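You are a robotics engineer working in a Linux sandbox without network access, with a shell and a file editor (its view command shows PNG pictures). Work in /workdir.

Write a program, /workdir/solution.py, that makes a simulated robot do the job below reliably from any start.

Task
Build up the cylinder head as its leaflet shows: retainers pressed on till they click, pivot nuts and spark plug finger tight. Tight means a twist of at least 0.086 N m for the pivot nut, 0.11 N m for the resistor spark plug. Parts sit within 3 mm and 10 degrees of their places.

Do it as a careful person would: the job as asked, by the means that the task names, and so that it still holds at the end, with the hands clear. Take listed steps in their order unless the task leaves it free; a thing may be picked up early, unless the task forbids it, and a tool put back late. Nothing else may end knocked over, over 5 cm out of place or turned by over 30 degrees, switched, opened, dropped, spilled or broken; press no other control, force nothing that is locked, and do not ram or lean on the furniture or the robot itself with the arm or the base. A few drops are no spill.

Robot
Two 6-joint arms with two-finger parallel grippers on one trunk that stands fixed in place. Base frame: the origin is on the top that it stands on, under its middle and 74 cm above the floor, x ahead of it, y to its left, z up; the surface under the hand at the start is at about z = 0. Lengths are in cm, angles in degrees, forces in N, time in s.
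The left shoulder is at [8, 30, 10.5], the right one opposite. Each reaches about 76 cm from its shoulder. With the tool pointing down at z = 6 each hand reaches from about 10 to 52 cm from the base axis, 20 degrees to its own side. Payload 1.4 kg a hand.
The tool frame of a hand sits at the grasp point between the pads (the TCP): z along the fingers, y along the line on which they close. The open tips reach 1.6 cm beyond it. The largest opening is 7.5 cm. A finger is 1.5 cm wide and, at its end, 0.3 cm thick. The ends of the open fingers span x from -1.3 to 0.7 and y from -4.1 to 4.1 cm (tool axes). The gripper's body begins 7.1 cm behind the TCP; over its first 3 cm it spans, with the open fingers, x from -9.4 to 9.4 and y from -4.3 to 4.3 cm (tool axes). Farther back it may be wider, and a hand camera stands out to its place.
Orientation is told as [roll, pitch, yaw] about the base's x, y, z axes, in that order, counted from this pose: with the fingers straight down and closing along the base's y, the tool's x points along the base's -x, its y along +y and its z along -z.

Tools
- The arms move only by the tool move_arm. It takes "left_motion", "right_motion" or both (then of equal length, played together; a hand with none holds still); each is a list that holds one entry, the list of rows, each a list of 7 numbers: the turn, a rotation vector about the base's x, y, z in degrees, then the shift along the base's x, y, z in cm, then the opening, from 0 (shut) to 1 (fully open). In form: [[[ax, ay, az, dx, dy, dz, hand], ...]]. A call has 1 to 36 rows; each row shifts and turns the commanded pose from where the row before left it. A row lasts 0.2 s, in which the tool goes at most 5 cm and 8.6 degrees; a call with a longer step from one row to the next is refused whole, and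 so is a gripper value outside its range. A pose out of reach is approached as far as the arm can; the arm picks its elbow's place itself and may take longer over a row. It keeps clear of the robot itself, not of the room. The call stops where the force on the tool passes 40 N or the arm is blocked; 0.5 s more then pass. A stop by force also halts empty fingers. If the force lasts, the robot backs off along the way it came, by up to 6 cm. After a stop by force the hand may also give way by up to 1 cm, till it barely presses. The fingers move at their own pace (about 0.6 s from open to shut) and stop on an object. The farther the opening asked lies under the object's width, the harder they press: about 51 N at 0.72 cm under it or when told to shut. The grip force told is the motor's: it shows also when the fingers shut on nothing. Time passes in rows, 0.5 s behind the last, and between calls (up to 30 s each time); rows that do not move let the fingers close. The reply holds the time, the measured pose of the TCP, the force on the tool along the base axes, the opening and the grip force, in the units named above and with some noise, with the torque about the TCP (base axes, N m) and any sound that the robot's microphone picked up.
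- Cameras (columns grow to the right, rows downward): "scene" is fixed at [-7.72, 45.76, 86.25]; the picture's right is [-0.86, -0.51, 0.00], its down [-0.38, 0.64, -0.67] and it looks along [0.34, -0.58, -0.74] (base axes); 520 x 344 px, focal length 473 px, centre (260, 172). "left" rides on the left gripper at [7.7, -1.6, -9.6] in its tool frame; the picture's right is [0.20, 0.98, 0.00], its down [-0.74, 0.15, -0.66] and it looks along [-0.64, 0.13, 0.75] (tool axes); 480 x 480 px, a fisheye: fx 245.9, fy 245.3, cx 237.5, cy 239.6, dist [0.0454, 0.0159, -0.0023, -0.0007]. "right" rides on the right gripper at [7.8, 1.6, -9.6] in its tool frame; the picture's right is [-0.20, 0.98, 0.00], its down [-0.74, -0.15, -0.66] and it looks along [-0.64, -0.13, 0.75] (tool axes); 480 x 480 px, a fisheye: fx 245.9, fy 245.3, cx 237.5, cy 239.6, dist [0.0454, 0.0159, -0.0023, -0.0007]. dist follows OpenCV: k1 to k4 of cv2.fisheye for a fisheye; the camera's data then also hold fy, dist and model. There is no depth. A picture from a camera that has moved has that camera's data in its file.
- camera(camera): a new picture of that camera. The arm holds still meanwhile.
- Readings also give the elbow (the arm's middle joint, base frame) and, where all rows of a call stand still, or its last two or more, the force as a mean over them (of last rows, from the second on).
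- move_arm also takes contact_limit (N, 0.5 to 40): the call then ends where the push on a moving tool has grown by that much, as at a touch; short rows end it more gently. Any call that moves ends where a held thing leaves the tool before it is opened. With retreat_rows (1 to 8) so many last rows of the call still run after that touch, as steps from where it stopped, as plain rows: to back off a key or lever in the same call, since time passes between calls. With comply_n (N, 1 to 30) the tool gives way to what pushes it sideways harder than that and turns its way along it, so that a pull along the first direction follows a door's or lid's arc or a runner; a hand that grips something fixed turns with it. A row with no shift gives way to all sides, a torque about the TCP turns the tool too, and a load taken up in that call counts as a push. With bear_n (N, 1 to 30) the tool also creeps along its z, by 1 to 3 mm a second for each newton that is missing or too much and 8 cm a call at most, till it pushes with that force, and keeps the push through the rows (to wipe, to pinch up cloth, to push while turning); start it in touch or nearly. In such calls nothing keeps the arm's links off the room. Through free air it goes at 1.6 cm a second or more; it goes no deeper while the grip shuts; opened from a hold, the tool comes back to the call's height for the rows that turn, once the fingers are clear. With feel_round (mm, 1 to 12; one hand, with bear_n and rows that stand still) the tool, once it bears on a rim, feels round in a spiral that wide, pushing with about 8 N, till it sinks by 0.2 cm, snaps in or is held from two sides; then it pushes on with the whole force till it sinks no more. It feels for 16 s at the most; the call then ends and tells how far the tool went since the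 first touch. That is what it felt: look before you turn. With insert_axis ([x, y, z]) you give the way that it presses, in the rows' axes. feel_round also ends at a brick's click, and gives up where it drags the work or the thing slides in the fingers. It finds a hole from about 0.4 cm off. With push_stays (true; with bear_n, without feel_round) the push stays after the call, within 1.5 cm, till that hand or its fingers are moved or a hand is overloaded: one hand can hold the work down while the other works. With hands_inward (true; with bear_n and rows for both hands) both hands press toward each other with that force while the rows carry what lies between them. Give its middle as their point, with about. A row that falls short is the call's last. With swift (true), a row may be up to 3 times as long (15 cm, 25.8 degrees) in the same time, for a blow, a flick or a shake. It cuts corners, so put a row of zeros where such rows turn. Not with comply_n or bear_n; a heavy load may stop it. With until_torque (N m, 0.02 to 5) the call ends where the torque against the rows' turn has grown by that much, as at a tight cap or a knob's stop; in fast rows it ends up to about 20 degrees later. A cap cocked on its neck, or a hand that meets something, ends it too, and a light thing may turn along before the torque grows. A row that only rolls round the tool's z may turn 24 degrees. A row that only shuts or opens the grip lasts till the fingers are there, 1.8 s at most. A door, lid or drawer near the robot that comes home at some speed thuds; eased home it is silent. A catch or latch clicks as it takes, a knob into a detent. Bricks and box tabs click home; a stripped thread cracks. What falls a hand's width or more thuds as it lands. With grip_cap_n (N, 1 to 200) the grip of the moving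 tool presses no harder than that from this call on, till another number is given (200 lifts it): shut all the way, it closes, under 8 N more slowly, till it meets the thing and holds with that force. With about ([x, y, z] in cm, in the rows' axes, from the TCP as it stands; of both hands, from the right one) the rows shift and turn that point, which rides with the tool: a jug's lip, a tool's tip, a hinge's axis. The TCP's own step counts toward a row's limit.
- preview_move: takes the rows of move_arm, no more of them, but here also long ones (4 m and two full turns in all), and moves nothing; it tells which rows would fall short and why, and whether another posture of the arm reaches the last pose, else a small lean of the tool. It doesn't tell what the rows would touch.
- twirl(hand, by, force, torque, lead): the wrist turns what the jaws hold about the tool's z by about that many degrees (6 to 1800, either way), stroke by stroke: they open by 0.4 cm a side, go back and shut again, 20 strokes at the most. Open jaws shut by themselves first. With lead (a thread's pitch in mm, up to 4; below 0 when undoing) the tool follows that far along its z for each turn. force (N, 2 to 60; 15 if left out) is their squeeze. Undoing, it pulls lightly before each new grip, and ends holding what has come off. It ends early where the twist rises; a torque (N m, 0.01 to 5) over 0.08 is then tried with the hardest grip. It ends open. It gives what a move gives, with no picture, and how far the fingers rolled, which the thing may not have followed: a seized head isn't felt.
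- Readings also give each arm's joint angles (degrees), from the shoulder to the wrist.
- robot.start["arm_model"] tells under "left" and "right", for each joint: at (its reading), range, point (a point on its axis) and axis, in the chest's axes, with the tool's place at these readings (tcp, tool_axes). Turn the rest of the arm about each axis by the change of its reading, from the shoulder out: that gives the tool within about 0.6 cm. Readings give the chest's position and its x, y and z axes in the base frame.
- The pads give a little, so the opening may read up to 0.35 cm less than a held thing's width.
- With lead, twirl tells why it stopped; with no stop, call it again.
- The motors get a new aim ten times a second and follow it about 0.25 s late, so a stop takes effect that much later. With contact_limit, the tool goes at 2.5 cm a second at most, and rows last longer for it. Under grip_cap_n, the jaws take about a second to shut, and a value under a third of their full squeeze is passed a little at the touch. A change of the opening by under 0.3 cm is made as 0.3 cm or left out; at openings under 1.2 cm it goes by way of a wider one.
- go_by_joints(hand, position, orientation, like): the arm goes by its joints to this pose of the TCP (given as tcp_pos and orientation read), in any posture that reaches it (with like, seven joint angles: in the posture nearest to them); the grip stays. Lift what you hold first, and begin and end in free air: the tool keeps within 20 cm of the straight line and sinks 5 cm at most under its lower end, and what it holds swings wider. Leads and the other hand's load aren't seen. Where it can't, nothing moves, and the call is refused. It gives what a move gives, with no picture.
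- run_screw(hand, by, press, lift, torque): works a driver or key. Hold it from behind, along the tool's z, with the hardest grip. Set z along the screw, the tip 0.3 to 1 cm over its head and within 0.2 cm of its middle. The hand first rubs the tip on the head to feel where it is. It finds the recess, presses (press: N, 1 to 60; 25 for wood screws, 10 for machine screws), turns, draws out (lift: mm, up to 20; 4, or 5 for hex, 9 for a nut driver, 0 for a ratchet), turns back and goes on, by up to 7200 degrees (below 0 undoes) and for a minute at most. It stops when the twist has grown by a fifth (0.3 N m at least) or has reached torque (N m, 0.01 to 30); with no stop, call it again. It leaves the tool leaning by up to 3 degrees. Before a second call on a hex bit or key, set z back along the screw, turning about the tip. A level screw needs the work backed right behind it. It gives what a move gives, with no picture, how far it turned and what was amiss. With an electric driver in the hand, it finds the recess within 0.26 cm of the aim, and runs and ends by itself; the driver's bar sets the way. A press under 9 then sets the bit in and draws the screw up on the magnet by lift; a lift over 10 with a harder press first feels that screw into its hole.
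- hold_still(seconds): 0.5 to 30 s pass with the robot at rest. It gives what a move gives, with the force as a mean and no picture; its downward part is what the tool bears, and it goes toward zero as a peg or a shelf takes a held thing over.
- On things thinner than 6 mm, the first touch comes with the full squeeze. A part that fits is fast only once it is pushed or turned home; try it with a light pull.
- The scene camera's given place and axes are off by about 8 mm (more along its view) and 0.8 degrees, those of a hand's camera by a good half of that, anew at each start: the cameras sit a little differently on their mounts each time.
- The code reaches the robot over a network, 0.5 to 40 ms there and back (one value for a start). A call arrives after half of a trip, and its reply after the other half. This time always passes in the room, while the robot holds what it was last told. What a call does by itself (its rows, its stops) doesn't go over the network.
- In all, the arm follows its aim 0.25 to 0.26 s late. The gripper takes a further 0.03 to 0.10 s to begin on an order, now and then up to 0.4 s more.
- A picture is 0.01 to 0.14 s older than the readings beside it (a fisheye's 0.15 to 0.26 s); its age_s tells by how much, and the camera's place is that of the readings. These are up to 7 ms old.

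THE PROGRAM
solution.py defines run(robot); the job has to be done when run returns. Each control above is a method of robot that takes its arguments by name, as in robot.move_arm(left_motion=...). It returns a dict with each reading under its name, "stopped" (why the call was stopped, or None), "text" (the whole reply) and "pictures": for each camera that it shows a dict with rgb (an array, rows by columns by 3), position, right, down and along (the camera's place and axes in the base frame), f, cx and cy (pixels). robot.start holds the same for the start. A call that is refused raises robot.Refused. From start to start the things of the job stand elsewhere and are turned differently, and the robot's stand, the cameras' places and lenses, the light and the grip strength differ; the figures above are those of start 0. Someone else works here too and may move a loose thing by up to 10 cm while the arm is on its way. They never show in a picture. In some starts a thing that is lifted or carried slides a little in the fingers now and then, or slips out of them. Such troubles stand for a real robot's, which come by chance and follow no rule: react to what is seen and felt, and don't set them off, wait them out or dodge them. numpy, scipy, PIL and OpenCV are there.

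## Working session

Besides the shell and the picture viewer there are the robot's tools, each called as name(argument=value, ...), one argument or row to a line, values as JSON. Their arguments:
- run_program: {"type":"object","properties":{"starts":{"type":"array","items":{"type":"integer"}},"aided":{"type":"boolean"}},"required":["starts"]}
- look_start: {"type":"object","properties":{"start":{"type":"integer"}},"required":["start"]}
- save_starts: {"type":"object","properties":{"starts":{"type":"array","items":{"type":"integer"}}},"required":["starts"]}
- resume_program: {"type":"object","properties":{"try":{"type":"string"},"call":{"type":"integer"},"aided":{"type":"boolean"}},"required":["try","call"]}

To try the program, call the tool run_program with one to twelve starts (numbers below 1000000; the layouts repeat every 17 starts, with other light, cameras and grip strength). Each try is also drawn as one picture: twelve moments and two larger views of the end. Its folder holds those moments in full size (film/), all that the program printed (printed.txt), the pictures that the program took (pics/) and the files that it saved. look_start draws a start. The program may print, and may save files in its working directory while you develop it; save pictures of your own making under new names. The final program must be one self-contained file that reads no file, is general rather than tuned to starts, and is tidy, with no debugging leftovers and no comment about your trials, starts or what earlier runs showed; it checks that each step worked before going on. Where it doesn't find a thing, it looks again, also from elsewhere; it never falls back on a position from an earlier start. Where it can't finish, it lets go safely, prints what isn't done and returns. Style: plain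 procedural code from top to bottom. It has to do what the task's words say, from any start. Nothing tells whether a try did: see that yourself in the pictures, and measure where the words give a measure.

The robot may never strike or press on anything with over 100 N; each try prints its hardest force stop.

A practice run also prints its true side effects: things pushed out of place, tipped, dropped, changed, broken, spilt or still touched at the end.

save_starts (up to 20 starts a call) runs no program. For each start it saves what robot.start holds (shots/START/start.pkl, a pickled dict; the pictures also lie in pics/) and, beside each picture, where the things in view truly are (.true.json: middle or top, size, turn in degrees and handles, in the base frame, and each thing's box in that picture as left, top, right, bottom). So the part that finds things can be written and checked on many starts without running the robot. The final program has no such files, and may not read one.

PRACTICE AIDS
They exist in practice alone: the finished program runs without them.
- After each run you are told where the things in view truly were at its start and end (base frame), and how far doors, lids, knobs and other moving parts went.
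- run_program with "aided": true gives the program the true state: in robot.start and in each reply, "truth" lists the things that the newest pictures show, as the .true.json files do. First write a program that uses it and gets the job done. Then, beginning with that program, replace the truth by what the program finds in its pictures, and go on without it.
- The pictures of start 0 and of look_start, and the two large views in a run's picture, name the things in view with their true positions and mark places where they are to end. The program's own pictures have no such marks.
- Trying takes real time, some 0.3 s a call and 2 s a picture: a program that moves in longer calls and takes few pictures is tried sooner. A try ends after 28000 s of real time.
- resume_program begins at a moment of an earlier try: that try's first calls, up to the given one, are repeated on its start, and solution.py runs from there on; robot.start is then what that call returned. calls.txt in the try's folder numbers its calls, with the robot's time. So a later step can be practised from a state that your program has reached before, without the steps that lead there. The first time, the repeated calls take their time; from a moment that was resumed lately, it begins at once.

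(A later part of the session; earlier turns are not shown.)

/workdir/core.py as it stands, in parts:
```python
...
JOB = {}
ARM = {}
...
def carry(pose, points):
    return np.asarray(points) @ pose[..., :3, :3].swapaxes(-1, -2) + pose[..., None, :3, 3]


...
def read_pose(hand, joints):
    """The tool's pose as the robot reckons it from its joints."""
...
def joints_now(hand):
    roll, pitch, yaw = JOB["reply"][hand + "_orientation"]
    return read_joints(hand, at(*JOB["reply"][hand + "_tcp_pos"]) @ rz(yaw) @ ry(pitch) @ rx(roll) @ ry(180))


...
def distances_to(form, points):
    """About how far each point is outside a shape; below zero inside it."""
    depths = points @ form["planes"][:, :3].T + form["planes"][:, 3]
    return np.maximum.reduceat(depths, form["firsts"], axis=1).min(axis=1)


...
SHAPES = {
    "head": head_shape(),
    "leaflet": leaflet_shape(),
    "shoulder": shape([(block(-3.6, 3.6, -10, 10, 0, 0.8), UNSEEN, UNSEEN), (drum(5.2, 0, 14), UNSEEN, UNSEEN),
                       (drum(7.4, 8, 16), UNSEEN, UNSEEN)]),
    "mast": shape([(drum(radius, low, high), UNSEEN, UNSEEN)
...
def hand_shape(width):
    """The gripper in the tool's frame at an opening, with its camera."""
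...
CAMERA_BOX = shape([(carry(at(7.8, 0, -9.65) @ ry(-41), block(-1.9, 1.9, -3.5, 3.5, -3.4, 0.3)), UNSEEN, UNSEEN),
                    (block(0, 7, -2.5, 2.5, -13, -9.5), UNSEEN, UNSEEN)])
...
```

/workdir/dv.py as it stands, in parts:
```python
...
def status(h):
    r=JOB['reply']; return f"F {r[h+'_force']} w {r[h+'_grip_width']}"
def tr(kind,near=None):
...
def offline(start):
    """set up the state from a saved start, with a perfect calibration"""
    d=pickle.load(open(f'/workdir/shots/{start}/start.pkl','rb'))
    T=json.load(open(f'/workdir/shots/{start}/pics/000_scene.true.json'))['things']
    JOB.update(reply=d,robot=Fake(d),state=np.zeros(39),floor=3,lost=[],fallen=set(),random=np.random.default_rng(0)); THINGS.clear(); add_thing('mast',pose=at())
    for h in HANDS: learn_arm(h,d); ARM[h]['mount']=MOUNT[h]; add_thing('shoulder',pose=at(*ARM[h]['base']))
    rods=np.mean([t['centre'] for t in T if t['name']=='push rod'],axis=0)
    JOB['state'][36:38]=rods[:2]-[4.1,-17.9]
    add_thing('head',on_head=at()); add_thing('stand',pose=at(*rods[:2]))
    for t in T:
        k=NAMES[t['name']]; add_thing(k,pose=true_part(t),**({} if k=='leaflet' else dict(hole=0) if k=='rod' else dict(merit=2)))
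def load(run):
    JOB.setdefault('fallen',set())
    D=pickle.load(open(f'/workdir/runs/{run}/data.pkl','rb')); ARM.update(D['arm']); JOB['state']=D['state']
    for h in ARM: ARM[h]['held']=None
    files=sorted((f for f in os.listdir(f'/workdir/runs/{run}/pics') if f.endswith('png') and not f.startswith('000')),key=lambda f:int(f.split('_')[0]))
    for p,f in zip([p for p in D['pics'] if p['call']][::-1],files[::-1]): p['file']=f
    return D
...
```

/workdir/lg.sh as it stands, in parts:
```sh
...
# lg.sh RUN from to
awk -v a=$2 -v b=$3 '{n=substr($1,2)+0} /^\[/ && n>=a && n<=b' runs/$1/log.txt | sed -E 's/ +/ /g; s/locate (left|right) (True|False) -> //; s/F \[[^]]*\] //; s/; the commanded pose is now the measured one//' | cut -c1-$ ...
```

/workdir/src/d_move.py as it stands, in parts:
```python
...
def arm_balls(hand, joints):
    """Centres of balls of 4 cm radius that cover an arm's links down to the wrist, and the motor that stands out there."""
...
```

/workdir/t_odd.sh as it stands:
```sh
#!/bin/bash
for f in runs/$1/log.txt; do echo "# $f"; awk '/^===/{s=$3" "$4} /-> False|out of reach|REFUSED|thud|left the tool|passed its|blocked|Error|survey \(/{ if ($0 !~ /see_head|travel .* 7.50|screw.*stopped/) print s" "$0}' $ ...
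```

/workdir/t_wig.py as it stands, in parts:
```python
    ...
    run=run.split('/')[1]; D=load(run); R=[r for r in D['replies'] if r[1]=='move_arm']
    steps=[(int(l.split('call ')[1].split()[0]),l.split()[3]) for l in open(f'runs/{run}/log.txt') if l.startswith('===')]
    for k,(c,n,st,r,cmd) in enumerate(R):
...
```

run_program(
  starts=[47,48,49,50,51,52,53,54,55,56,57,58],
  aided=true,
)

```text
start 47: the program ran to its end; ended at 2063 s after 913 calls; force stops 0; side effects: none; picture: runs/037_start47/film.png
truly, at the start (base frame, cm): push rod guide middle [41.5, 24.4, 0.8], turned -68.0 degrees; valve spring middle [37.4, 4.0, 1.5], turned 132.0 degrees; push rod middle [31.1, -9.7, 6.1], turned -90.0 degrees; rocker arm middle [14.6, -19.8, 0.9], turned 25.0 degrees; valve spring middle [24.7, 21.4, 1.5], turned 19.0 degrees; push rod middle [31.1, -14.1, 6.1], turned -90.0 degrees; rocker arm middle [22.2, -22.4, 0.9], turned 26.0 degrees; spring retainer middle [30.4, 22.3, 0.5], turned -118.0 degrees; pivot nut middle [11.6, 16.4, 0.8], turned 71.0 degrees; spring retainer middle [-0.6, 21.2, 0.5], turned 15.0 degrees; pivot nut middle [35.8, -12.6, 0.8], turned -161.0 degrees; resistor spark plug middle [16.9, -15.6, 0.9], turned 175.0 degrees; cylinder head leaflet middle [51.1, -3.1, 13.3], turned -91.0 degrees
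truly, at the end (base frame, cm): push rod guide middle [28.0, 6.0, 9.3], turned -90.0 degrees; valve spring middle [24.5, 8.1, 10.0], turned -162.0 degrees; rocker arm middle [26.9, 8.1, 13.0], turned -90.0 degrees; valve spring middle [24.5, 3.8, 10.0], turned 13.0 degrees; rocker arm middle [26.9, 3.9, 13.0], turned -92.0 degrees; spring retainer middle [24.5, 3.9, 11.6], turned -130.0 degrees; pivot nut middle [27.0, 8.1, 14.0], turned -11.0 degrees; spring retainer middle [24.5, 8.1, 11.6], turned 60.0 degrees; pivot nut middle [27.0, 3.9, 14.0], turned -150.0 degrees; resistor spark plug middle [19.8, 6.0, 11.0], turned 157.0 degrees
END calls 913 pics 264 t 2062.7 cpu 181

start 48: the program ran to its end; ended at 1864 s after 936 calls; force stops 0; side effects: none; picture: runs/037_start48/film.png
truly, at the start (base frame, cm): push rod guide middle [46.0, 21.4, 0.8], turned 88.0 degrees; valve spring middle [26.8, 8.3, 1.5], turned 77.0 degrees; push rod middle [41.1, -19.7, 6.1], turned -90.0 degrees; rocker arm middle [36.9, 11.0, 0.9], turned -173.0 degrees; valve spring middle [43.7, 7.7, 1.5], turned -20.0 degrees; push rod middle [41.1, -24.1, 6.1], turned -90.0 degrees; rocker arm middle [22.0, -14.0, 0.9], turned 47.0 degrees; spring retainer middle [26.9, 16.0, 0.5], turned 60.0 degrees; pivot nut middle [25.5, -41.6, 0.8], turned 57.0 degrees; spring retainer middle [47.3, -9.9, 0.5], turned 56.0 degrees; pivot nut middle [19.4, -26.5, 0.8], turned -5.0 degrees; resistor spark plug middle [31.6, -24.7, 0.9], turned -103.0 degrees; cylinder head leaflet middle [61.1, 7.6, 13.3], turned -87.0 degrees
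truly, at the end (base frame, cm): push rod guide middle [38.1, -4.0, 9.3], turned -90.0 degrees; valve spring middle [34.5, -6.1, 10.0], turned 16.0 degrees; push rod middle [39.1, -2.0, 6.7], turned -59.0 degrees; rocker arm middle [36.9, -2.0, 13.0], turned -89.0 degrees; valve spring middle [34.5, -1.9, 10.0], turned -21.0 degrees; rocker arm middle [36.9, -6.1, 13.0], turned -91.0 degrees; spring retainer middle [34.5, -1.9, 11.6], turned 14.0 degrees; pivot nut middle [37.0, -1.9, 14.0], turned 158.0 degrees; spring retainer middle [34.5, -6.1, 11.6], turned 22.0 degrees; pivot nut middle [37.0, -6.1, 14.0], turned 141.0 degrees; resistor spark plug middle [29.8, -4.0, 11.0], turned 74.0 degrees
END calls 936 pics 259 t 1863.6 cpu 116

start 49: the program ran to its end; ended at 2376 s after 1139 calls; force stops 0; side effects: none; picture: runs/037_start49/film.png
truly, at the start (base frame, cm): push rod guide middle [47.4, 2.8, 0.8], turned -114.0 degrees; valve spring middle [26.0, 37.6, 1.5], turned 114.0 degrees; push rod middle [41.1, 0.3, 6.1], turned -90.0 degrees; rocker arm middle [38.3, -19.7, 0.9], turned -63.0 degrees; valve spring middle [29.6, 27.0, 1.5], turned 107.0 degrees; push rod middle [41.1, -4.1, 6.1], turned -90.0 degrees; rocker arm middle [35.1, 1.0, 0.9], turned 63.0 degrees; spring retainer middle [39.6, 33.3, 0.5], turned 95.0 degrees; pivot nut middle [14.6, -8.4, 0.8], turned -49.0 degrees; spring retainer middle [41.7, 26.0, 0.5], turned -94.0 degrees; pivot nut middle [18.7, 13.3, 0.8], turned -123.0 degrees; resistor spark plug middle [24.5, 10.8, 0.9], turned -155.0 degrees; cylinder head leaflet middle [65.6, 8.8, 13.3], turned -80.0 degrees
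truly, at the end (base frame, cm): push rod guide middle [38.0, 16.0, 9.3], turned -90.0 degrees; valve spring middle [34.5, 18.1, 10.0], turned 133.0 degrees; rocker arm middle [36.8, 13.9, 13.0], turned -87.0 degrees; valve spring middle [34.4, 13.9, 10.0], turned 107.0 degrees; rocker arm middle [36.9, 18.0, 13.0], turned -93.0 degrees; spring retainer middle [34.5, 13.9, 11.6], turned 80.0 degrees; pivot nut middle [37.0, 13.9, 14.0], turned -152.0 degrees; spring retainer middle [34.5, 18.1, 11.6], turned 13.0 degrees; pivot nut middle [37.0, 18.1, 13.9], turned 7.0 degrees; resistor spark plug middle [29.8, 16.0, 11.0], turned -88.0 degrees
END calls 1139 pics 305 t 2376.3 cpu 135

start 50: the program ran to its end; ended at 2262 s after 1101 calls; force stops 2, the hardest at 40 N; side effects: none; picture: runs/037_start50/film.png
truly, at the start (base frame, cm): push rod guide middle [44.1, 26.2, 0.8], turned -78.0 degrees; valve spring middle [37.4, 10.0, 1.5], turned 28.0 degrees; push rod middle [41.1, -14.7, 6.1], turned -90.0 degrees; rocker arm middle [32.7, -19.8, 0.9], turned -93.0 degrees; valve spring middle [23.8, 16.6, 1.5], turned 40.0 degrees; push rod middle [41.1, -19.1, 6.1], turned -90.0 degrees; rocker arm middle [30.9, -40.3, 0.9], turned -129.0 degrees; spring retainer middle [49.8, 2.4, 0.5], turned 77.0 degrees; pivot nut middle [20.5, -25.6, 0.8], turned 84.0 degrees; spring retainer middle [45.3, 12.4, 0.5], turned 100.0 degrees; pivot nut middle [46.1, -6.8, 0.8], turned 151.0 degrees; resistor spark plug middle [32.5, -24.6, 0.9], turned -161.0 degrees; cylinder head leaflet middle [66.0, -4.2, 13.3], turned -98.0 degrees
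truly, at the end (base frame, cm): push rod guide middle [38.0, 1.0, 9.3], turned -89.0 degrees; valve spring middle [34.6, 3.1, 10.0], turned 149.0 degrees; rocker arm middle [36.9, 3.1, 13.0], turned -90.0 degrees; valve spring middle [34.5, -1.1, 10.0], turned -44.0 degrees; rocker arm middle [37.1, -1.0, 13.1], turned 90.0 degrees; spring retainer middle [34.5, 3.1, 11.6], turned 98.0 degrees; pivot nut middle [37.0, -1.1, 14.1], turned -24.0 degrees; spring retainer middle [34.5, -1.1, 11.6], turned 111.0 degrees; pivot nut middle [37.0, 3.1, 14.0], turned -14.0 degrees; resistor spark plug middle [29.8, 1.0, 11.0], turned 106.0 degrees
END calls 1101 pics 330 t 2261.6 cpu 168

start 51: the program ran to its end; ended at 3072 s after 1345 calls; force stops 1, the hardest at 40 N; side effects: none; picture: runs/037_start51/film.png
truly, at the start (base frame, cm): push rod guide middle [18.5, -20.9, 0.8], turned 128.0 degrees; valve spring middle [11.9, 1.8, 1.5], turned 93.0 degrees; push rod middle [36.1, -19.7, 6.1], turned -90.0 degrees; rocker arm middle [34.9, 7.4, 0.9], turned -61.0 degrees; valve spring middle [18.5, -4.7, 1.5], turned -126.0 degrees; push rod middle [36.1, -24.1, 6.1], turned -90.0 degrees; rocker arm middle [25.6, -28.9, 0.9], turned -12.0 degrees; spring retainer middle [43.2, -18.2, 0.5], turned 29.0 degrees; pivot nut middle [8.5, -3.3, 0.8], turned 129.0 degrees; spring retainer middle [37.0, 14.4, 0.5], turned -1.0 degrees; pivot nut middle [45.9, -27.5, 0.8], turned 19.0 degrees; resistor spark plug middle [42.7, -9.3, 0.9], turned -6.0 degrees; cylinder head leaflet middle [61.7, -1.3, 13.3], turned -89.0 degrees
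truly, at the end (base frame, cm): push rod guide middle [33.0, -4.1, 9.3], turned -90.0 degrees; valve spring middle [29.5, -6.1, 10.0], turned -27.0 degrees; rocker arm middle [31.9, -1.9, 13.0], turned -90.0 degrees; valve spring middle [29.5, -1.9, 10.0], turned -30.0 degrees; rocker arm middle [31.9, -6.2, 13.0], turned -89.0 degrees; spring retainer middle [29.5, -6.1, 11.6], turned -32.0 degrees; pivot nut middle [32.0, -6.1, 14.0], turned 14.0 degrees; spring retainer middle [29.5, -1.9, 11.6], turned -33.0 degrees; pivot nut middle [32.0, -1.9, 14.0], turned 76.0 degrees; resistor spark plug middle [24.8, -4.0, 11.0], turned -25.0 degrees
END calls 1345 pics 414 t 3072.2 cpu 279

start 52: the program ran to its end; ended at 1978 s after 973 calls; force stops 0; side effects: none; picture: runs/037_start52/film.png
truly, at the start (base frame, cm): push rod guide middle [26.9, 3.1, 0.8], turned 12.0 degrees; valve spring middle [38.3, 35.2, 1.5], turned 62.0 degrees; push rod middle [41.1, 0.3, 6.1], turned -90.0 degrees; rocker arm middle [27.1, -20.9, 0.9], turned -8.0 degrees; valve spring middle [21.6, 8.5, 1.5], turned 169.0 degrees; push rod middle [41.1, -4.1, 6.1], turned -90.0 degrees; rocker arm middle [49.3, -2.1, 0.9], turned 144.0 degrees; spring retainer middle [39.2, 30.5, 0.5], turned -66.0 degrees; pivot nut middle [46.9, -9.3, 0.8], turned 4.0 degrees; spring retainer middle [47.7, 10.2, 0.5], turned -22.0 degrees; pivot nut middle [36.6, -21.7, 0.8], turned -42.0 degrees; resistor spark plug middle [48.8, 18.3, 0.9], turned -171.0 degrees; cylinder head leaflet middle [65.0, 20.7, 13.3], turned -90.0 degrees
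truly, at the end (base frame, cm): push rod guide middle [38.0, 16.0, 9.3], turned -90.0 degrees; valve spring middle [34.5, 18.1, 10.0], turned 47.0 degrees; rocker arm middle [36.8, 13.9, 12.9], turned -88.0 degrees; valve spring middle [34.5, 13.9, 10.0], turned -131.0 degrees; rocker arm middle [36.9, 18.1, 13.0], turned -91.0 degrees; spring retainer middle [34.5, 13.9, 11.6], turned -83.0 degrees; pivot nut middle [37.0, 18.1, 13.9], turned 141.0 degrees; spring retainer middle [34.5, 18.1, 11.6], turned -67.0 degrees; pivot nut middle [37.0, 13.9, 13.9], turned -172.0 degrees; resistor spark plug middle [29.8, 16.0, 11.0], turned 120.0 degrees
END calls 973 pics 271 t 1978.4 cpu 115

start 53: the program ran to its end; ended at 2006 s after 926 calls; force stops 0; side effects: none; picture: runs/037_start53/film.png
truly, at the start (base frame, cm): push rod guide middle [19.4, 1.0, 0.8], turned -97.0 degrees; valve spring middle [41.3, 31.9, 1.5], turned -130.0 degrees; push rod middle [41.1, -9.7, 6.1], turned -90.0 degrees; rocker arm middle [54.4, -15.9, 0.9], turned -11.0 degrees; valve spring middle [47.4, 3.1, 1.5], turned -11.0 degrees; push rod middle [41.1, -14.1, 6.1], turned -90.0 degrees; rocker arm middle [22.3, 16.6, 0.9], turned -42.0 degrees; spring retainer middle [34.7, 20.8, 0.5], turned -170.0 degrees; pivot nut middle [36.6, -4.4, 0.8], turned 9.0 degrees; spring retainer middle [41.1, 18.3, 0.5], turned 123.0 degrees; pivot nut middle [49.6, -4.2, 0.8], turned 124.0 degrees; resistor spark plug middle [24.2, -3.5, 0.9], turned 33.0 degrees; cylinder head leaflet middle [65.4, 13.9, 13.3], turned -82.0 degrees
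truly, at the end (base frame, cm): push rod guide middle [38.1, 6.0, 9.3], turned -91.0 degrees; valve spring middle [34.5, 3.9, 10.0], turned -131.0 degrees; rocker arm middle [36.8, 8.1, 13.0], turned -87.0 degrees; valve spring middle [34.5, 8.1, 10.0], turned 71.0 degrees; rocker arm middle [36.9, 3.9, 13.0], turned -91.0 degrees; spring retainer middle [34.5, 3.9, 11.6], turned -173.0 degrees; spring retainer middle [34.5, 8.1, 11.6], turned 123.0 degrees; pivot nut middle [37.0, 8.1, 13.9], turned -7.0 degrees; resistor spark plug middle [29.8, 6.0, 11.0], turned 121.0 degrees
END calls 926 pics 259 t 2005.8 cpu 127

start 54: the program ran to its end; ended at 1362 s after 662 calls; force stops 0; side effects: none; picture: runs/037_start54/film.png
truly, at the start (base frame, cm): push rod guide middle [4.9, -10.8, 0.8], turned -6.0 degrees; valve spring middle [10.8, -1.4, 1.5], turned 171.0 degrees; push rod middle [31.1, -24.7, 6.1], turned -90.0 degrees; rocker arm middle [12.4, -17.7, 0.9], turned -19.0 degrees; valve spring middle [37.0, -9.1, 1.5], turned 74.0 degrees; push rod middle [31.1, -29.1, 6.1], turned -90.0 degrees; rocker arm middle [18.5, 12.5, 0.9], turned -148.0 degrees; spring retainer middle [15.0, -1.7, 0.5], turned -69.0 degrees; pivot nut middle [16.0, -27.2, 0.8], turned 143.0 degrees; spring retainer middle [37.9, -4.3, 0.5], turned -82.0 degrees; pivot nut middle [26.0, -36.3, 0.8], turned -28.0 degrees; resistor spark plug middle [36.1, -25.3, 0.9], turned -7.0 degrees; cylinder head leaflet middle [54.2, -12.2, 13.3], turned -97.0 degrees
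truly, at the end (base frame, cm): push rod guide middle [28.1, -9.0, 9.3], turned -91.0 degrees; valve spring middle [24.5, -6.9, 10.0], turned 67.0 degrees; push rod middle [29.0, -11.1, 6.7], turned -75.0 degrees; rocker arm middle [12.4, -17.7, 0.9], turned -19.0 degrees; valve spring middle [24.5, -11.1, 10.0], turned 48.0 degrees; push rod middle [29.0, -7.0, 6.7], turned -69.0 degrees; rocker arm middle [26.9, -11.1, 13.0], turned -90.0 degrees; spring retainer middle [24.5, -6.9, 11.6], turned -53.0 degrees; pivot nut middle [16.0, -27.2, 0.8], turned 143.0 degrees; spring retainer middle [24.5, -11.1, 11.6], turned -154.0 degrees; pivot nut middle [26.0, -36.3, 0.8], turned -28.0 degrees; resistor spark plug middle [36.1, -25.3, 0.9], turned -7.0 degrees
Not done: rocker arm, pivot nut, pivot nut, spark plug
END calls 662 pics 231 t 1361.8 cpu 163

start 55: the program ran to its end; ended at 1964 s after 961 calls; force stops 0; side effects: none; picture: runs/037_start55/film.png
truly, at the start (base frame, cm): push rod guide middle [48.0, 3.0, 0.8], turned 86.0 degrees; valve spring middle [38.9, 6.6, 1.5], turned 72.0 degrees; push rod middle [41.1, -19.7, 6.1], turned -90.0 degrees; rocker arm middle [26.3, 9.9, 0.9], turned -66.0 degrees; valve spring middle [32.6, 25.9, 1.5], turned 100.0 degrees; push rod middle [41.1, -24.1, 6.1], turned -90.0 degrees; rocker arm middle [46.5, -9.3, 0.9], turned 110.0 degrees; spring retainer middle [40.4, 14.7, 0.5], turned 40.0 degrees; pivot nut middle [46.6, -30.5, 0.8], turned 166.0 degrees; spring retainer middle [20.2, -16.2, 0.5], turned -61.0 degrees; pivot nut middle [36.6, -33.5, 0.8], turned -53.0 degrees; resistor spark plug middle [20.4, -1.6, 0.9], turned -104.0 degrees; cylinder head leaflet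 middle [64.4, -3.2, 13.3], turned -98.0 degrees
truly, at the end (base frame, cm): push rod guide middle [38.0, -4.0, 9.3], turned -90.0 degrees; valve spring middle [34.5, -6.1, 10.0], turned 73.0 degrees; push rod middle [39.0, -2.0, 6.7], turned -75.0 degrees; rocker arm middle [36.9, -6.1, 13.0], turned -90.0 degrees; valve spring middle [34.5, -1.9, 10.0], turned 115.0 degrees; rocker arm middle [36.8, -1.9, 13.0], turned -92.0 degrees; spring retainer middle [34.5, -1.9, 11.6], turned 54.0 degrees; pivot nut middle [37.0, -1.9, 14.0], turned 63.0 degrees; spring retainer middle [34.5, -6.1, 11.6], turned -54.0 degrees; pivot nut middle [37.0, -6.1, 14.0], turned -164.0 degrees; resistor spark plug middle [29.8, -4.0, 11.0], turned 78.0 degrees
END calls 961 pics 275 t 1963.8 cpu 135

start 56: the program ran to its end; ended at 2070 s after 1007 calls; force stops 0; side effects: none; picture: runs/037_start56/film.png
truly, at the start (base frame, cm): push rod guide middle [24.6, 13.5, 0.8], turned 97.0 degrees; valve spring middle [39.0, 12.8, 1.5], turned -55.0 degrees; push rod middle [41.1, -19.7, 6.1], turned -90.0 degrees; rocker arm middle [17.5, -7.3, 0.9], turned -49.0 degrees; valve spring middle [37.2, 20.4, 1.5], turned -139.0 degrees; push rod middle [41.1, -24.1, 6.1], turned -90.0 degrees; rocker arm middle [32.2, -32.3, 0.9], turned 48.0 degrees; spring retainer middle [43.6, 8.5, 0.5], turned 4.0 degrees; pivot nut middle [20.0, -15.5, 0.8], turned -48.0 degrees; spring retainer middle [34.0, 7.5, 0.5], turned -36.0 degrees; pivot nut middle [30.8, -25.6, 0.8], turned -64.0 degrees; resistor spark plug middle [26.6, -15.9, 0.9], turned -28.0 degrees; cylinder head leaflet middle [60.4, -11.3, 13.3], turned -88.0 degrees
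truly, at the end (base frame, cm): push rod guide middle [38.1, -4.0, 9.3], turned -90.0 degrees; valve spring middle [34.5, -6.1, 10.0], turned -64.0 degrees; push rod middle [39.0, -2.0, 6.7], turned -89.0 degrees; rocker arm middle [36.9, -6.0, 12.9], turned -90.0 degrees; valve spring middle [34.5, -1.9, 10.0], turned -141.0 degrees; rocker arm middle [36.9, -1.9, 13.0], turned -88.0 degrees; spring retainer middle [34.5, -1.9, 11.6], turned 0.0 degrees; pivot nut middle [37.0, -1.9, 14.0], turned 67.0 degrees; pivot nut middle [37.0, -6.1, 13.9], turned 51.0 degrees; resistor spark plug middle [29.8, -4.0, 11.0], turned 72.0 degrees
END calls 1007 pics 281 t 2070.3 cpu 131

start 57: the program ran to its end; ended at 1980 s after 967 calls; force stops 0; side effects: none; picture: runs/037_start57/film.png
truly, at the start (base frame, cm): push rod guide middle [42.0, 20.2, 0.8], turned -83.0 degrees; valve spring middle [14.2, 9.7, 1.5], turned -136.0 degrees; push rod middle [41.1, -9.7, 6.1], turned -90.0 degrees; rocker arm middle [24.7, -1.6, 0.9], turned -145.0 degrees; valve spring middle [36.4, 22.0, 1.5], turned -64.0 degrees; push rod middle [41.1, -14.1, 6.1], turned -90.0 degrees; rocker arm middle [26.6, -24.7, 0.9], turned -93.0 degrees; spring retainer middle [23.7, 8.0, 0.5], turned 114.0 degrees; pivot nut middle [33.2, -12.9, 0.8], turned -126.0 degrees; spring retainer middle [46.9, 4.8, 0.5], turned 124.0 degrees; pivot nut middle [25.3, -36.3, 0.8], turned 99.0 degrees; resistor spark plug middle [31.6, -21.2, 0.9], turned -116.0 degrees; cylinder head leaflet middle [65.2, 4.4, 13.3], turned -85.0 degrees
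truly, at the end (base frame, cm): push rod guide middle [38.0, 6.0, 9.3], turned -90.0 degrees; valve spring middle [34.5, 8.1, 10.0], turned -31.0 degrees; rocker arm middle [36.9, 4.0, 13.0], turned -87.0 degrees; valve spring middle [34.5, 3.9, 10.0], turned -47.0 degrees; rocker arm middle [36.9, 8.1, 12.9], turned -88.0 degrees; spring retainer middle [34.5, 3.9, 11.6], turned 114.0 degrees; pivot nut middle [37.0, 3.9, 14.0], turned -14.0 degrees; spring retainer middle [34.5, 8.1, 11.6], turned -173.0 degrees; pivot nut middle [37.0, 8.1, 13.9], turned 138.0 degrees; resistor spark plug middle [29.8, 6.0, 11.0], turned 102.0 degrees
END calls 967 pics 262 t 1980.0 cpu 118

start 58: the program ran to its end; ended at 2067 s after 969 calls; force stops 0; side effects: none; picture: runs/037_start58/film.png
truly, at the start (base frame, cm): push rod guide middle [47.7, 14.3, 0.8], turned -99.0 degrees; valve spring middle [38.3, 41.2, 1.5], turned -158.0 degrees; push rod middle [41.1, 0.3, 6.1], turned -90.0 degrees; rocker arm middle [13.1, -18.8, 0.9], turned 112.0 degrees; valve spring middle [19.7, 15.6, 1.5], turned -162.0 degrees; push rod middle [41.1, -4.1, 6.1], turned -90.0 degrees; rocker arm middle [16.2, 2.5, 0.9], turned 36.0 degrees; spring retainer middle [23.4, 8.9, 0.5], turned -45.0 degrees; pivot nut middle [22.4, -10.6, 0.8], turned 147.0 degrees; spring retainer middle [42.2, 27.8, 0.5], turned -21.0 degrees; pivot nut middle [25.4, 1.4, 0.8], turned 164.0 degrees; resistor spark plug middle [46.3, 1.1, 0.9], turned -116.0 degrees; cylinder head leaflet middle [65.2, 14.1, 13.3], turned -100.0 degrees
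truly, at the end (base frame, cm): push rod guide middle [38.0, 16.0, 9.3], turned -90.0 degrees; valve spring middle [34.5, 13.9, 10.0], turned -170.0 degrees; rocker arm middle [36.9, 13.9, 13.0], turned -88.0 degrees; valve spring middle [34.5, 18.1, 10.0], turned -73.0 degrees; rocker arm middle [36.9, 18.1, 13.0], turned -93.0 degrees; spring retainer middle [34.5, 13.9, 11.6], turned 9.0 degrees; pivot nut middle [37.0, 13.9, 13.9], turned 109.0 degrees; spring retainer middle [34.5, 18.1, 11.6], turned -37.0 degrees; pivot nut middle [37.0, 18.1, 14.0], turned 12.0 degrees; resistor spark plug middle [29.8, 16.0, 11.0], turned 118.0 degrees
END calls 969 pics 272 t 2067.3 cpu 128
```

```bash
cd /workdir; grep -n "=== step [789]" runs/037_start50/log.txt | cut -c1-70; awk '/=== step 7/{p=1} /=== step 8/{p=0} p' runs/037_start50/log.txt | sed -E 's/ +/ /g; s/locate (left|right) (True|False) -> //; s/F \[[^]]*\] //' | cut -c1-150 | head -50; sed -n 1,30p runs/037_start50/log.txt | grep -i rocker
```

```text
197:=== step 7 rocker (0, -2.1) call 586 t 1150.0 cpu 134
225:=== step 8 rocker (0, 2.1) call 643 t 1245.5 cpu 141
252:=== step 9 nut (0, -2.1) call 710 t 1358.6 cpu 148
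=== step 7 rocker (0, -2.1) call 586 t 1150.0 cpu 134
[586] choose_move rocker (0,-2.10) -> (9.26,right,{},[ 32.05 -41.92 0. ]) at [ 29.15 -41.62 0.85] lean 0 skew 0.0 w 1.94 
[586] choose_move rocker (0,-2.10) -> (9.82,right,{},[16. -3.91 0. ]) at [ 31.52 -21.06 0.85] lean 5 skew 0.0 w 1.8 
[589] see_on_table right rocker 25 -> True 0.54 [ 29.78 -41.74 0.84] 
[591] see_on_table right rocker 8 -> True 0.56 [ 29.86 -41.62 0.84] 
[594] feel_table right rocker -> True 2.32 
[595] see_on_table right rocker 5 -> True 0.55 [ 29.61 -41.67 1.21] 
[599] pick right rocker {} -> True w 1.85 T[30.9, -40.5, 4.4] y-128.0 t0 z[3.6, 5.3] 
[604] see_on_table right rocker 15 -> True 0.55 [ 31.72 -42.12 0.84] 
[604] set_down right [ 32.05 -41.92 0. ] -> True 
[604] empty_hand right -> None 
[604] choose_move rocker (0,-2.10) -> (5.00,right,{},None) at [ 31.72 -42.12 0.84] lean 20 skew 0.0 w 1.94 
[604] choose_move rocker (0,-2.10) -> (9.82,right,{},[16. -3.91 0. ]) at [ 31.52 -21.06 0.85] lean 5 skew 0.0 w 1.8 
[606] see_on_table right rocker 25 -> True 0.54 [ 31.88 -41.88 0.85] 
[608] see_on_table right rocker 8 -> True 0.50 [ 31.95 -41.72 0.84] 
[610] feel_table right rocker -> True 2.31 
[611] see_on_table right rocker 5 -> True 0.47 [ 31.84 -41.93 1.24] 
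[616] pick right rocker {} -> True w 1.85 T[33.0, -40.5, 4.3] y150.0 t0 z[3.4, 5.2] 
[620] watch left rocker right (-3,0,1.63,3.25) -> True (2s)
[622] [ 0.01 -2.05 15.35] tilt [-0.69 -0.5 ] s 0.70 -0.17 ih [-0.03 -0.01 0.23 -0.37] w 1.85 T[36.9, -1.1, 16.3] y91.0 t1 z[15.4, 17.2] 
[629] [-0.18 -1.94 14.33] tilt [0.16 0.25] s 0.71 -0.06 ih [-0.02 -0.01 0.22 -0.45] w 1.85 T[36.7, -0.9, 15.3] y92.0 t2 z[14.4, 16.3] 
[633] [ 0.06 -2.05 14.33] tilt [ 0.01 -0.26] s 0.72 -0.11 ih [-0.03 -0.02 0.25 -0.53] w 1.85 T[37.0, -1.0, 15.3] y91.0 t2 z[14.4, 16.3] 
[636] [ 0.13 -2.07 13.07] tilt [-0.13 -0.24] s 0.72 -0.13 ih [ 0. 0.03 0.18 -0.26] w 1.85 T[37.1, -1.1, 14.0] y91.0 t2 z[13.1, 15.0] 
[639] [ 0.21 -2.09 12.27] tilt [-0.77 -0.7 ] s 0.71 -0.06 ih [-0.03 0.01 0.25 -0.55] w 1.85 T[37.1, -1.1, 13.3] y91.0 t1 z[12.4, 14.2] 
[639] pass_gates right [ 0. -2.1 12.1] True -> True 
[643] see_seated right rocker True -> 0.61 T[37.2, -1.1, 13.1] y91.0 t5 z[12.0, 14.2] 
[643] seated right rocker True True -> True 
[643] insert right [ 0. -2.1 12.1] -> True (5s)
      rocker [ 29.15 -41.62   0.85] 1.51 T[30.9, -40.3, 0.9] y-129.0 t0 z[0.0, 1.7]
      rocker [ 31.52 -21.06   0.85] 1.43 T[32.7, -19.8, 0.9] y-93.0 t0 z[0.0, 1.7]
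```

```bash
cd /workdir; awk '/=== step 8/{p=1} p' runs/037_start54/log.txt | sed -E 's/ +/ /g; s/locate (left|right) (True|False) -> //; s/F \[[^]]*\] //; s/hand out of reach, approached as far as the arm can: //' | cut -c1-170 | head -60
```

```text
=== step 8 rocker (0, 2.1) call 591 t 1143.9 cpu 141
[591] choose_move rocker (0,2.10) -> (10.47,right,{},[26. 10.09 0. ]) at [ 13.78 -17.67 0.84] lean 5 skew 0.0 w 5.95 
[594] ! move_arm pick/travel ["right row 8 (row 8: the arm would meet the robot's body; short by 0.4 cm and 2.0 degrees)"]
[595] travel right [ 13.71 -17.66 5.1 ] 7.15 -> False NO WAY 
[595] pick right rocker {} -> False w 7.13 T[12.4, -17.7, 0.9] y-19.0 t0 z[0.0, 1.7] 
[595] choose_move rocker (0,2.10) -> (10.82,right,{},[26.08 10.04 0. ]) at [ 13.78 -17.67 0.84] lean 10 skew 0.0 w 5.95 
[596] ! move_arm pick/travel ["right row 2 (row 2: the arm would meet the robot's body; short by 0.3 cm and 2.0 degrees)"]
[597] travel right [ 13.93 -17.74 5.09] 7.15 -> False NO WAY 
[597] pick right rocker {} -> False w 7.13 T[12.4, -17.7, 0.9] y-19.0 t0 z[0.0, 1.7] 
[597] choose_move rocker (0,2.10) -> (11.43,right,{},[26. 10.09 0. ]) at [ 13.78 -17.67 0.84] lean 30 skew 0.0 w 5.95 
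[601] see_on_table right rocker 25 -> True 0.67 [ 13.45 -17.65 0.84] 
[602] ! move_arm pick/reach_for ["right row 1 (row 1: the arm would meet the robot's body; short by 0.7 cm and 2.0 degrees)"]
[604] pick right rocker {} -> False w 7.13 T[12.4, -17.7, 0.9] y-19.0 t0 z[0.0, 1.7] 
[604] choose_move rocker (0,2.10) -> (12.18,right,{},[26. 10.09 0. ]) at [ 13.45 -17.65 0.84] lean 20 skew 0.0 w 5.95 
[606] see_on_table right rocker 25 -> True 0.67 [ 13.58 -17.69 0.84] 
[607] ! move_arm pick/reach_for ["right row 1 (row 1: the arm would meet the robot's body; short by 0.7 cm and 0.0 degrees)"]
[609] pick right rocker {} -> False w 7.13 T[12.4, -17.7, 0.9] y-19.0 t0 z[0.0, 1.7] 
[609] choose_move rocker (0,2.10) -> (12.65,right,{},[26. 10.09 0. ]) at [ 13.58 -17.69 0.84] lean 10 skew 0.0 w 5.95 
[611] ! move_arm pick/travel ["right row 28 (row 28: the arm would meet the robot's body; short by 0.3 cm and 2.0 degrees)"]
[612] travel right [ 13.43 -17.65 5.08] 7.15 -> False NO WAY 
[612] pick right rocker {} -> False w 7.13 T[12.4, -17.7, 0.9] y-19.0 t0 z[0.0, 1.7] 
[612] choose_move rocker (0,2.10) -> (12.94,right,{},[24.08 18.05 0. ]) at [ 13.58 -17.69 0.84] lean 20 skew 0.0 w 5.95 
[613] ! move_arm pick/travel ["right row 19 (row 19: the arm would meet the robot's body; short by 0.4 cm and 2.0 degrees)"]
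[614] travel right [ 13.85 -17.79 5.09] 7.15 -> False NO WAY 
[614] pick right rocker {} -> False w 7.13 T[12.4, -17.7, 0.9] y-19.0 t0 z[0.0, 1.7] 
[614] choose_move rocker (0,2.10) -> (13.76,right,{},[26. 10.09 0. ]) at [ 13.58 -17.69 0.84] lean 20 skew 0.0 w 5.95 
[618] see_on_table right rocker 25 -> True 0.70 [ 13.57 -17.61 0.84] 
[619] ! move_arm pick/reach_for ["right row 1 (row 1: the arm would meet the robot's body; short by 0.7 cm and 2.0 degrees)"]
[621] pick right rocker {} -> False w 7.13 T[12.4, -17.7, 0.9] y-19.0 t0 z[0.0, 1.7] 
[621] choose_move rocker (0,2.10) -> (13.92,right,{},[26.08 10.04 0. ]) at [ 13.57 -17.61 0.84] lean 10 skew 0.0 w 5.95 
[623] ! move_arm pick/travel ["right row 33 (row 33: the arm would meet the robot's body; short by 0.6 cm and 2.0 degrees)"]
[624] travel right [ 13.71 -17.67 5.08] 7.15 -> False NO WAY 
[624] pick right rocker {} -> False w 7.13 T[12.4, -17.7, 0.9] y-19.0 t0 z[0.0, 1.7] 
[624] choose_move rocker (0,2.10) -> (14.32,right,{},[26. 10.09 0. ]) at [ 13.57 -17.61 0.84] lean 10 skew 0.0 w 5.95 
[626] see_on_table right rocker 25 -> True 0.62 [ 13.6 -17.77 0.84] 
[627] ! move_arm pick/reach_for ["right row 4 (row 4: the arm would meet the robot's body; short by 0.4 cm and 6.0 degrees)"]
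[629] pick right rocker {} -> False w 7.13 T[12.4, -17.7, 0.9] y-19.0 t0 z[0.0, 1.7] 
[629] choose_move rocker (0,2.10) -> (15.01,right,{},[26. 10.09 0. ]) at [ 13.6 -17.77 0.84] lean 35 skew 0.0 w 5.95 
[632] ! move_arm pick/travel ["right row 3 (row 3: the arm would meet the robot's body; short by 0.4 cm and 2.0 degrees)"]
[633] travel right [ 13.13 -17.63 5.05] 7.15 -> False NO WAY 
[633] pick right rocker {} -> False w 7.13 T[12.4, -17.7, 0.9] y-19.0 t0 z[0.0, 1.7] 
[633] choose_move rocker (0,2.10) -> (15.48,right,{},[24.08 18.05 0. ]) at [ 13.6 -17.77 0.84] lean 20 skew 0.0 w 5.95 
[637] see_on_table right rocker 25 -> True 0.65 [ 13.62 -17.9 0.84] 
[639] see_on_table right rocker 8 -> True 0.64 [ 13.7 -17.87 0.84] 
[640] ! move_arm pick/reach_for/settle ["right row 1 (row 1: the arm would meet the robot's body; short by 0.4 cm and 1.0 degrees)"]
[642] pick right rocker {} -> False w 7.13 T[12.4, -17.7, 0.9] y-19.0 t0 z[0.0, 1.7] 
[642] choose_move rocker (0,2.10) -> (15.56,right,{},[26. 10.09 0. ]) at [ 13.7 -17.87 0.84] lean 10 skew 0.0 w 5.95 
[643] ! move_arm pick/travel ["right row 10 (row 10: the arm would meet the robot's body; short by 0.3 cm and 2.0 degrees)"]
[644] travel right [ 13.56 -17.82 5.09] 7.15 -> False NO WAY 
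[644] pick right rocker {} -> False w 7.13 T[12.4, -17.7, 0.9] y-19.0 t0 z[0.0, 1.7] 
[644] choose_move rocker (0,2.10) -> (15.82,right,{},[26. 10.09 0. ]) at [ 13.7 -17.87 0.84] lean 35 skew 0.0 w 5.95 
[646] ! move_arm pick/travel ["right row 29 (row 29: the arm would meet the robot's body; short by 0.4 cm and 2.0 degrees)"]
[647] travel right [ 13.24 -17.7 5.05] 7.15 -> False NO WAY 
[647] pick right rocker {} -> False w 7.13 T[12.4, -17.7, 0.9] y-19.0 t0 z[0.0, 1.7] 
[647] choose_move rocker (0,2.10) -> (16.06,right,{},[26.08 10.04 0. ]) at [ 13.7 -17.87 0.84] lean 5 skew 0.0 w 5.95 
[649] ! move_arm pick/travel ["right row 17 (row 17: the arm would meet the robot's body; short by 0.4 cm and 2.0 degrees)"]
[650] travel right [ 13.78 -17.9 5.1 ] 7.15 -> False NO WAY 
[650] pick right rocker {} -> False w 7.13 T[12.4, -17.7, 0.9] y-19.0 t0 z[0.0, 1.7] 
[650] choose_move rocker (0,2.10) -> (16.67,right,{},[26. 10.09 0. ]) at [ 13.7 -17.87 0.84] lean 25 skew 0.0 w 5.95 
[653] see_on_table right rocker 25 -> True 0.68 [ 13.6 -17.74 0.84] 
```

```bash
cd /workdir; cat > t_self.py <<'E'
from dv import *
import glob
def gaps(h,j,w):
    T=read_pose(h,j); out=[]
    pts={'fing':carry(T,hand_shape(round(w,1))['dots']),'cam':carry(T,CAMERA_BOX['dots'])}
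    for name,p in pts.items():
        q=p-[*ARM[h]['base'],0]; d=distances_to(SHAPES['shoulder'],q); k=d.argmin(); m=distances_to(SHAPES['mast'],p)
        out.append(f"{name} own {d[k]:.1f} r{norm(q[k,:2]):.1f} z{q[k,2]:.0f} t{carry(inv(T),[p[k]])[0].round()} mast {m.min():.1f}")
    b=arm_balls(h,j); out.append(f"link-mast {norm(b[5:,:2],axis=1).min():.1f}")
    return ' | '.join(out)
for run in sorted(glob.glob('runs/03[247]_*')):
    run=run.split('/')[1]
    if "robot's body" not in open(f'runs/{run}/log.txt').read(): continue
    D=load(run); n=0
    for c,nm,st,r,cmd in D['replies']:
        if "robot's body" in r.get('text',''):
            h='left' if 'left hand out of' in r['text'] else 'right'; JOB['reply']=r; j=joints_now(h); n+=1
            if n<9: print(run[1:].replace('_start','_'),c,h[0],st.split('/')[-1][:6],j.round(),gaps(h,j,r[h+'_grip_width']))
E
python3 t_self.py | sed 's/  */ /g; s/\. / /g' | cut -c1-200; rm -f v/a.png; python3 show.py 037_start50 589,591,608,622,633,643 3 70
```

```text
32_13 874 l settle [-101 -15 124 59 51 95.] fing own 8.8 r18.2 z10 t[-9 -5 -7.] mast -0.4 | cam own 11.8 r19.1 z21 t[ -0 -2 -13.] mast 4.2 | link-mast 3.4
32_13 878 l settle [-101 -15 124 60 51 95.] fing own 9.1 r18.2 z10 t[-9 -5 -7.] mast -0.4 | cam own 11.8 r19.1 z21 t[ 0 -2 -13.] mast 4.1 | link-mast 3.4
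32_13 882 l settle [-101 -15 124 60 51 95.] fing own 9.2 r18.1 z10 t[-9 -5 -7.] mast -0.3 | cam own 11.8 r19.1 z21 t[ 0 -2 -13.] mast 4.1 | link-mast 3.4
32_13 886 l settle [-101 -15 124 60 51 95.] fing own 9.1 r18.1 z10 t[-9 -5 -7.] mast -0.3 | cam own 11.7 r19.1 z21 t[ 0 -2 -13.] mast 4.1 | link-mast 3.5
32_13 888 l pass_g [-101 -15 124 59 51 95.] fing own 8.8 r18.1 z10 t[-9 -5 -7.] mast -0.4 | cam own 11.7 r19.1 z21 t[ 0 -2 -13.] mast 4.1 | link-mast 3.5
32_13 892 l wiggle [-103 -15 125 63 51 92.] fing own 8.6 r17.0 z9 t[-9 -5 -7.] mast 0.3 | cam own 10.8 r18.1 z21 t[ 0 -2 -13.] mast 4.4 | link-mast 4.2
32_13 899 l settle [-101 -14 123 61 51 95.] fing own 9.2 r18.2 z10 t[-9 -5 -7.] mast -0.5 | cam own 11.9 r19.3 z22 t[ 0 -2 -13.] mast 4.0 | link-mast 3.2
32_13 902 l settle [-101 -15 124 59 51 96.] fing own 8.9 r18.2 z10 t[-9 -5 -7.] mast -0.4 | cam own 11.8 r19.1 z21 t[ -0 -3 -13.] mast 4.1 | link-mast 3.5
32_30 887 l pass_g [-101 -15 124 60 50 95.] fing own 8.9 r18.2 z10 t[-9 -5 -7.] mast -0.5 | cam own 11.8 r19.1 z21 t[ 0 -3 -13.] mast 4.1 | link-mast 3.4
32_30 898 l settle [-101 -14 123 61 50 95.] fing own 9.1 r18.2 z10 t[-9 -5 -7.] mast -0.5 | cam own 11.9 r19.2 z21 t[ 0 -2 -13.] mast 4.1 | link-mast 3.2
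32_30 902 l settle [-101 -15 124 60 50 96.] fing own 9.0 r18.0 z10 t[-9 -5 -7.] mast -0.3 | cam own 11.8 r19.1 z21 t[ 0 -3 -13.] mast 4.2 | link-mast 3.4
32_30 906 l settle [-101 -14 123 61 51 95.] fing own 9.2 r18.1 z10 t[-9 -5 -7.] mast -0.4 | cam own 11.9 r19.2 z21 t[ 0 -3 -13.] mast 4.0 | link-mast 3.3
32_30 910 l settle [-101 -15 125 59 52 95.] fing own 8.7 r18.0 z10 t[-9 -5 -7.] mast -0.2 | cam own 11.6 r18.9 z21 t[ 0 -2 -13.] mast 4.2 | link-mast 3.6
32_30 912 l pass_g [-101 -15 125 58 52 95.] fing own 8.6 r18.0 z9 t[-9 -5 -7.] mast -0.2 | cam own 11.6 r18.9 z21 t[ -0 -2 -13.] mast 4.3 | link-mast 3.6
32_30 916 l wiggle [-103 -15 126 61 51 92.] fing own 8.3 r17.1 z9 t[-9 -5 -7.] mast 0.3 | cam own 10.8 r18.1 z21 t[ 0 -3 -13.] mast 4.4 | link-mast 4.2
32_30 923 l settle [-101 -14 123 61 49 95.] fing own 9.1 r18.2 z10 t[-9 -5 -7.] mast -0.6 | cam own 12.0 r19.3 z21 t[ 0 -3 -13.] mast 4.0 | link-mast 3.2
34_30 634 l travel [-75 44 46 72 -41 87.] fing own 33.3 r44.9 z22 t[ -4 -3 -17.] mast 12.2 | cam own 33.4 r47.5 z11 t[ 9 -4 -13.] mast 18.1 | link-mast 13.6
34_30 636 l travel [-75 44 47 72 -41 87.] fing own 33.3 r44.8 z22 t[ -4 -3 -17.] mast 12.1 | cam own 33.3 r47.4 z11 t[ 9 -4 -13.] mast 18.0 | link-mast 13.5
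34_30 642 l feel_t [-76 48 45 72 -35 70.] fing own 33.9 r44.9 z11 t[ 1 -5 -10.] mast 14.1 | cam own 30.6 r44.4 z6 t[ 11 -4 -11.] mast 17.2 | link-mast 12.9
34_30 658 l travel [-76 41 52 64 -43 61.] fing own 33.2 r44.6 z22 t[ -3 -3 -17.] mast 13.5 | cam own 29.7 r42.5 z11 t[ 9 -4 -13.] mast 16.0 | link-mast 13.3
34_30 662 l reach_ [-75 41 54 61 -43 63.] fing own 33.2 r44.6 z21 t[ -4 -3 -17.] mast 13.4 | cam own 30.0 r43.0 z9 t[ 9 -3 -13.] mast 16.2 | link-mast 13.4
34_30 665 l settle [-74 38 58 58 -42 62.] fing own 32.1 r43.9 z21 t[ -3 -3 -17.] mast 13.5 | cam own 29.0 r42.4 z10 t[ 9 -3 -13.] mast 16.5 | link-mast 14.2
34_30 667 l feel_t [-74 38 59 57 -42 62.] fing own 32.0 r43.9 z20 t[ -3 -3 -17.] mast 13.6 | cam own 29.0 r42.5 z9 t[ 9 -4 -13.] mast 16.6 | link-mast 14.2
34_30 1091 l settle [-101 -15 126 58 54 95.] fing own 8.5 r17.9 z9 t[-9 -5 -7.] mast 0.1 | cam own 11.4 r18.7 z21 t[ -0 -2 -13.] mast 4.4 | link-mast 3.8
37_54 594 r travel [ 80 -27 127 82 -5 -73.] fing own 0.4 r7.8 z11 t[-2 6 -5.] mast 6.4 | cam own 4.1 r11.4 z16 t[ 0 3 -10.] mast 15.4 | link-mast 13.0
37_54 596 r travel [ 79 -27 127 82 -4 -74.] fing own 0.4 r7.8 z11 t[-2 6 -5.] mast 6.5 | cam own 4.1 r11.4 z16 t[ 0 3 -9.] mast 15.6 | link-mast 13.3
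37_54 602 r reach_ [ 79 -27 128 85 -29 102.] fing own 0.1 r7.5 z12 t[-2 -6 -7.] mast 9.9 | cam own 4.1 r11.5 z14 t[ -0 -3 -10.] mast 3.9 | link-mast 13.9
37_54 607 r reach_ [ 71 -30 128 83 -23 93.] fing own 0.1 r7.4 z12 t[-1 -6 -7.] mast 10.5 | cam own 3.9 r11.2 z14 t[ 0 -2 -10.] mast 4.1 | link-mast 16.4
37_54 611 r travel [ 88 -27 127 81 -11 -58.] fing own -0.0 r7.3 z14 t[ 1 6 -7.] mast 5.6 | cam own 2.9 r10.3 z18 t[ 6 4 -11.] mast 14.6 | link-mast 10.6
37_54 613 r travel [ 59 -26 125 85 14 -97.] fing own 0.7 r8.1 z12 t[-4 6 -5.] mast 8.4 | cam own 5.3 r12.6 z15 t[ 0 3 -10.] mast 18.1 | link-mast 20.5
37_54 619 r reach_ [ 67 -31 129 81 -20 87.] fing own -0.1 r7.3 z9 t[ 1 -6 -5.] mast 10.9 | cam own 3.7 r11.0 z14 t[ -0 -3 -10.] mast 4.6 | link-mast 18.0
37_54 623 r travel [ 64 -30 126 84 9 -93.] fing own 0.3 r7.7 z14 t[-4 6 -7.] mast 8.0 | cam own 4.6 r11.9 z15 t[ 0 2 -10.] mast 17.5 | link-mast 18.7
```

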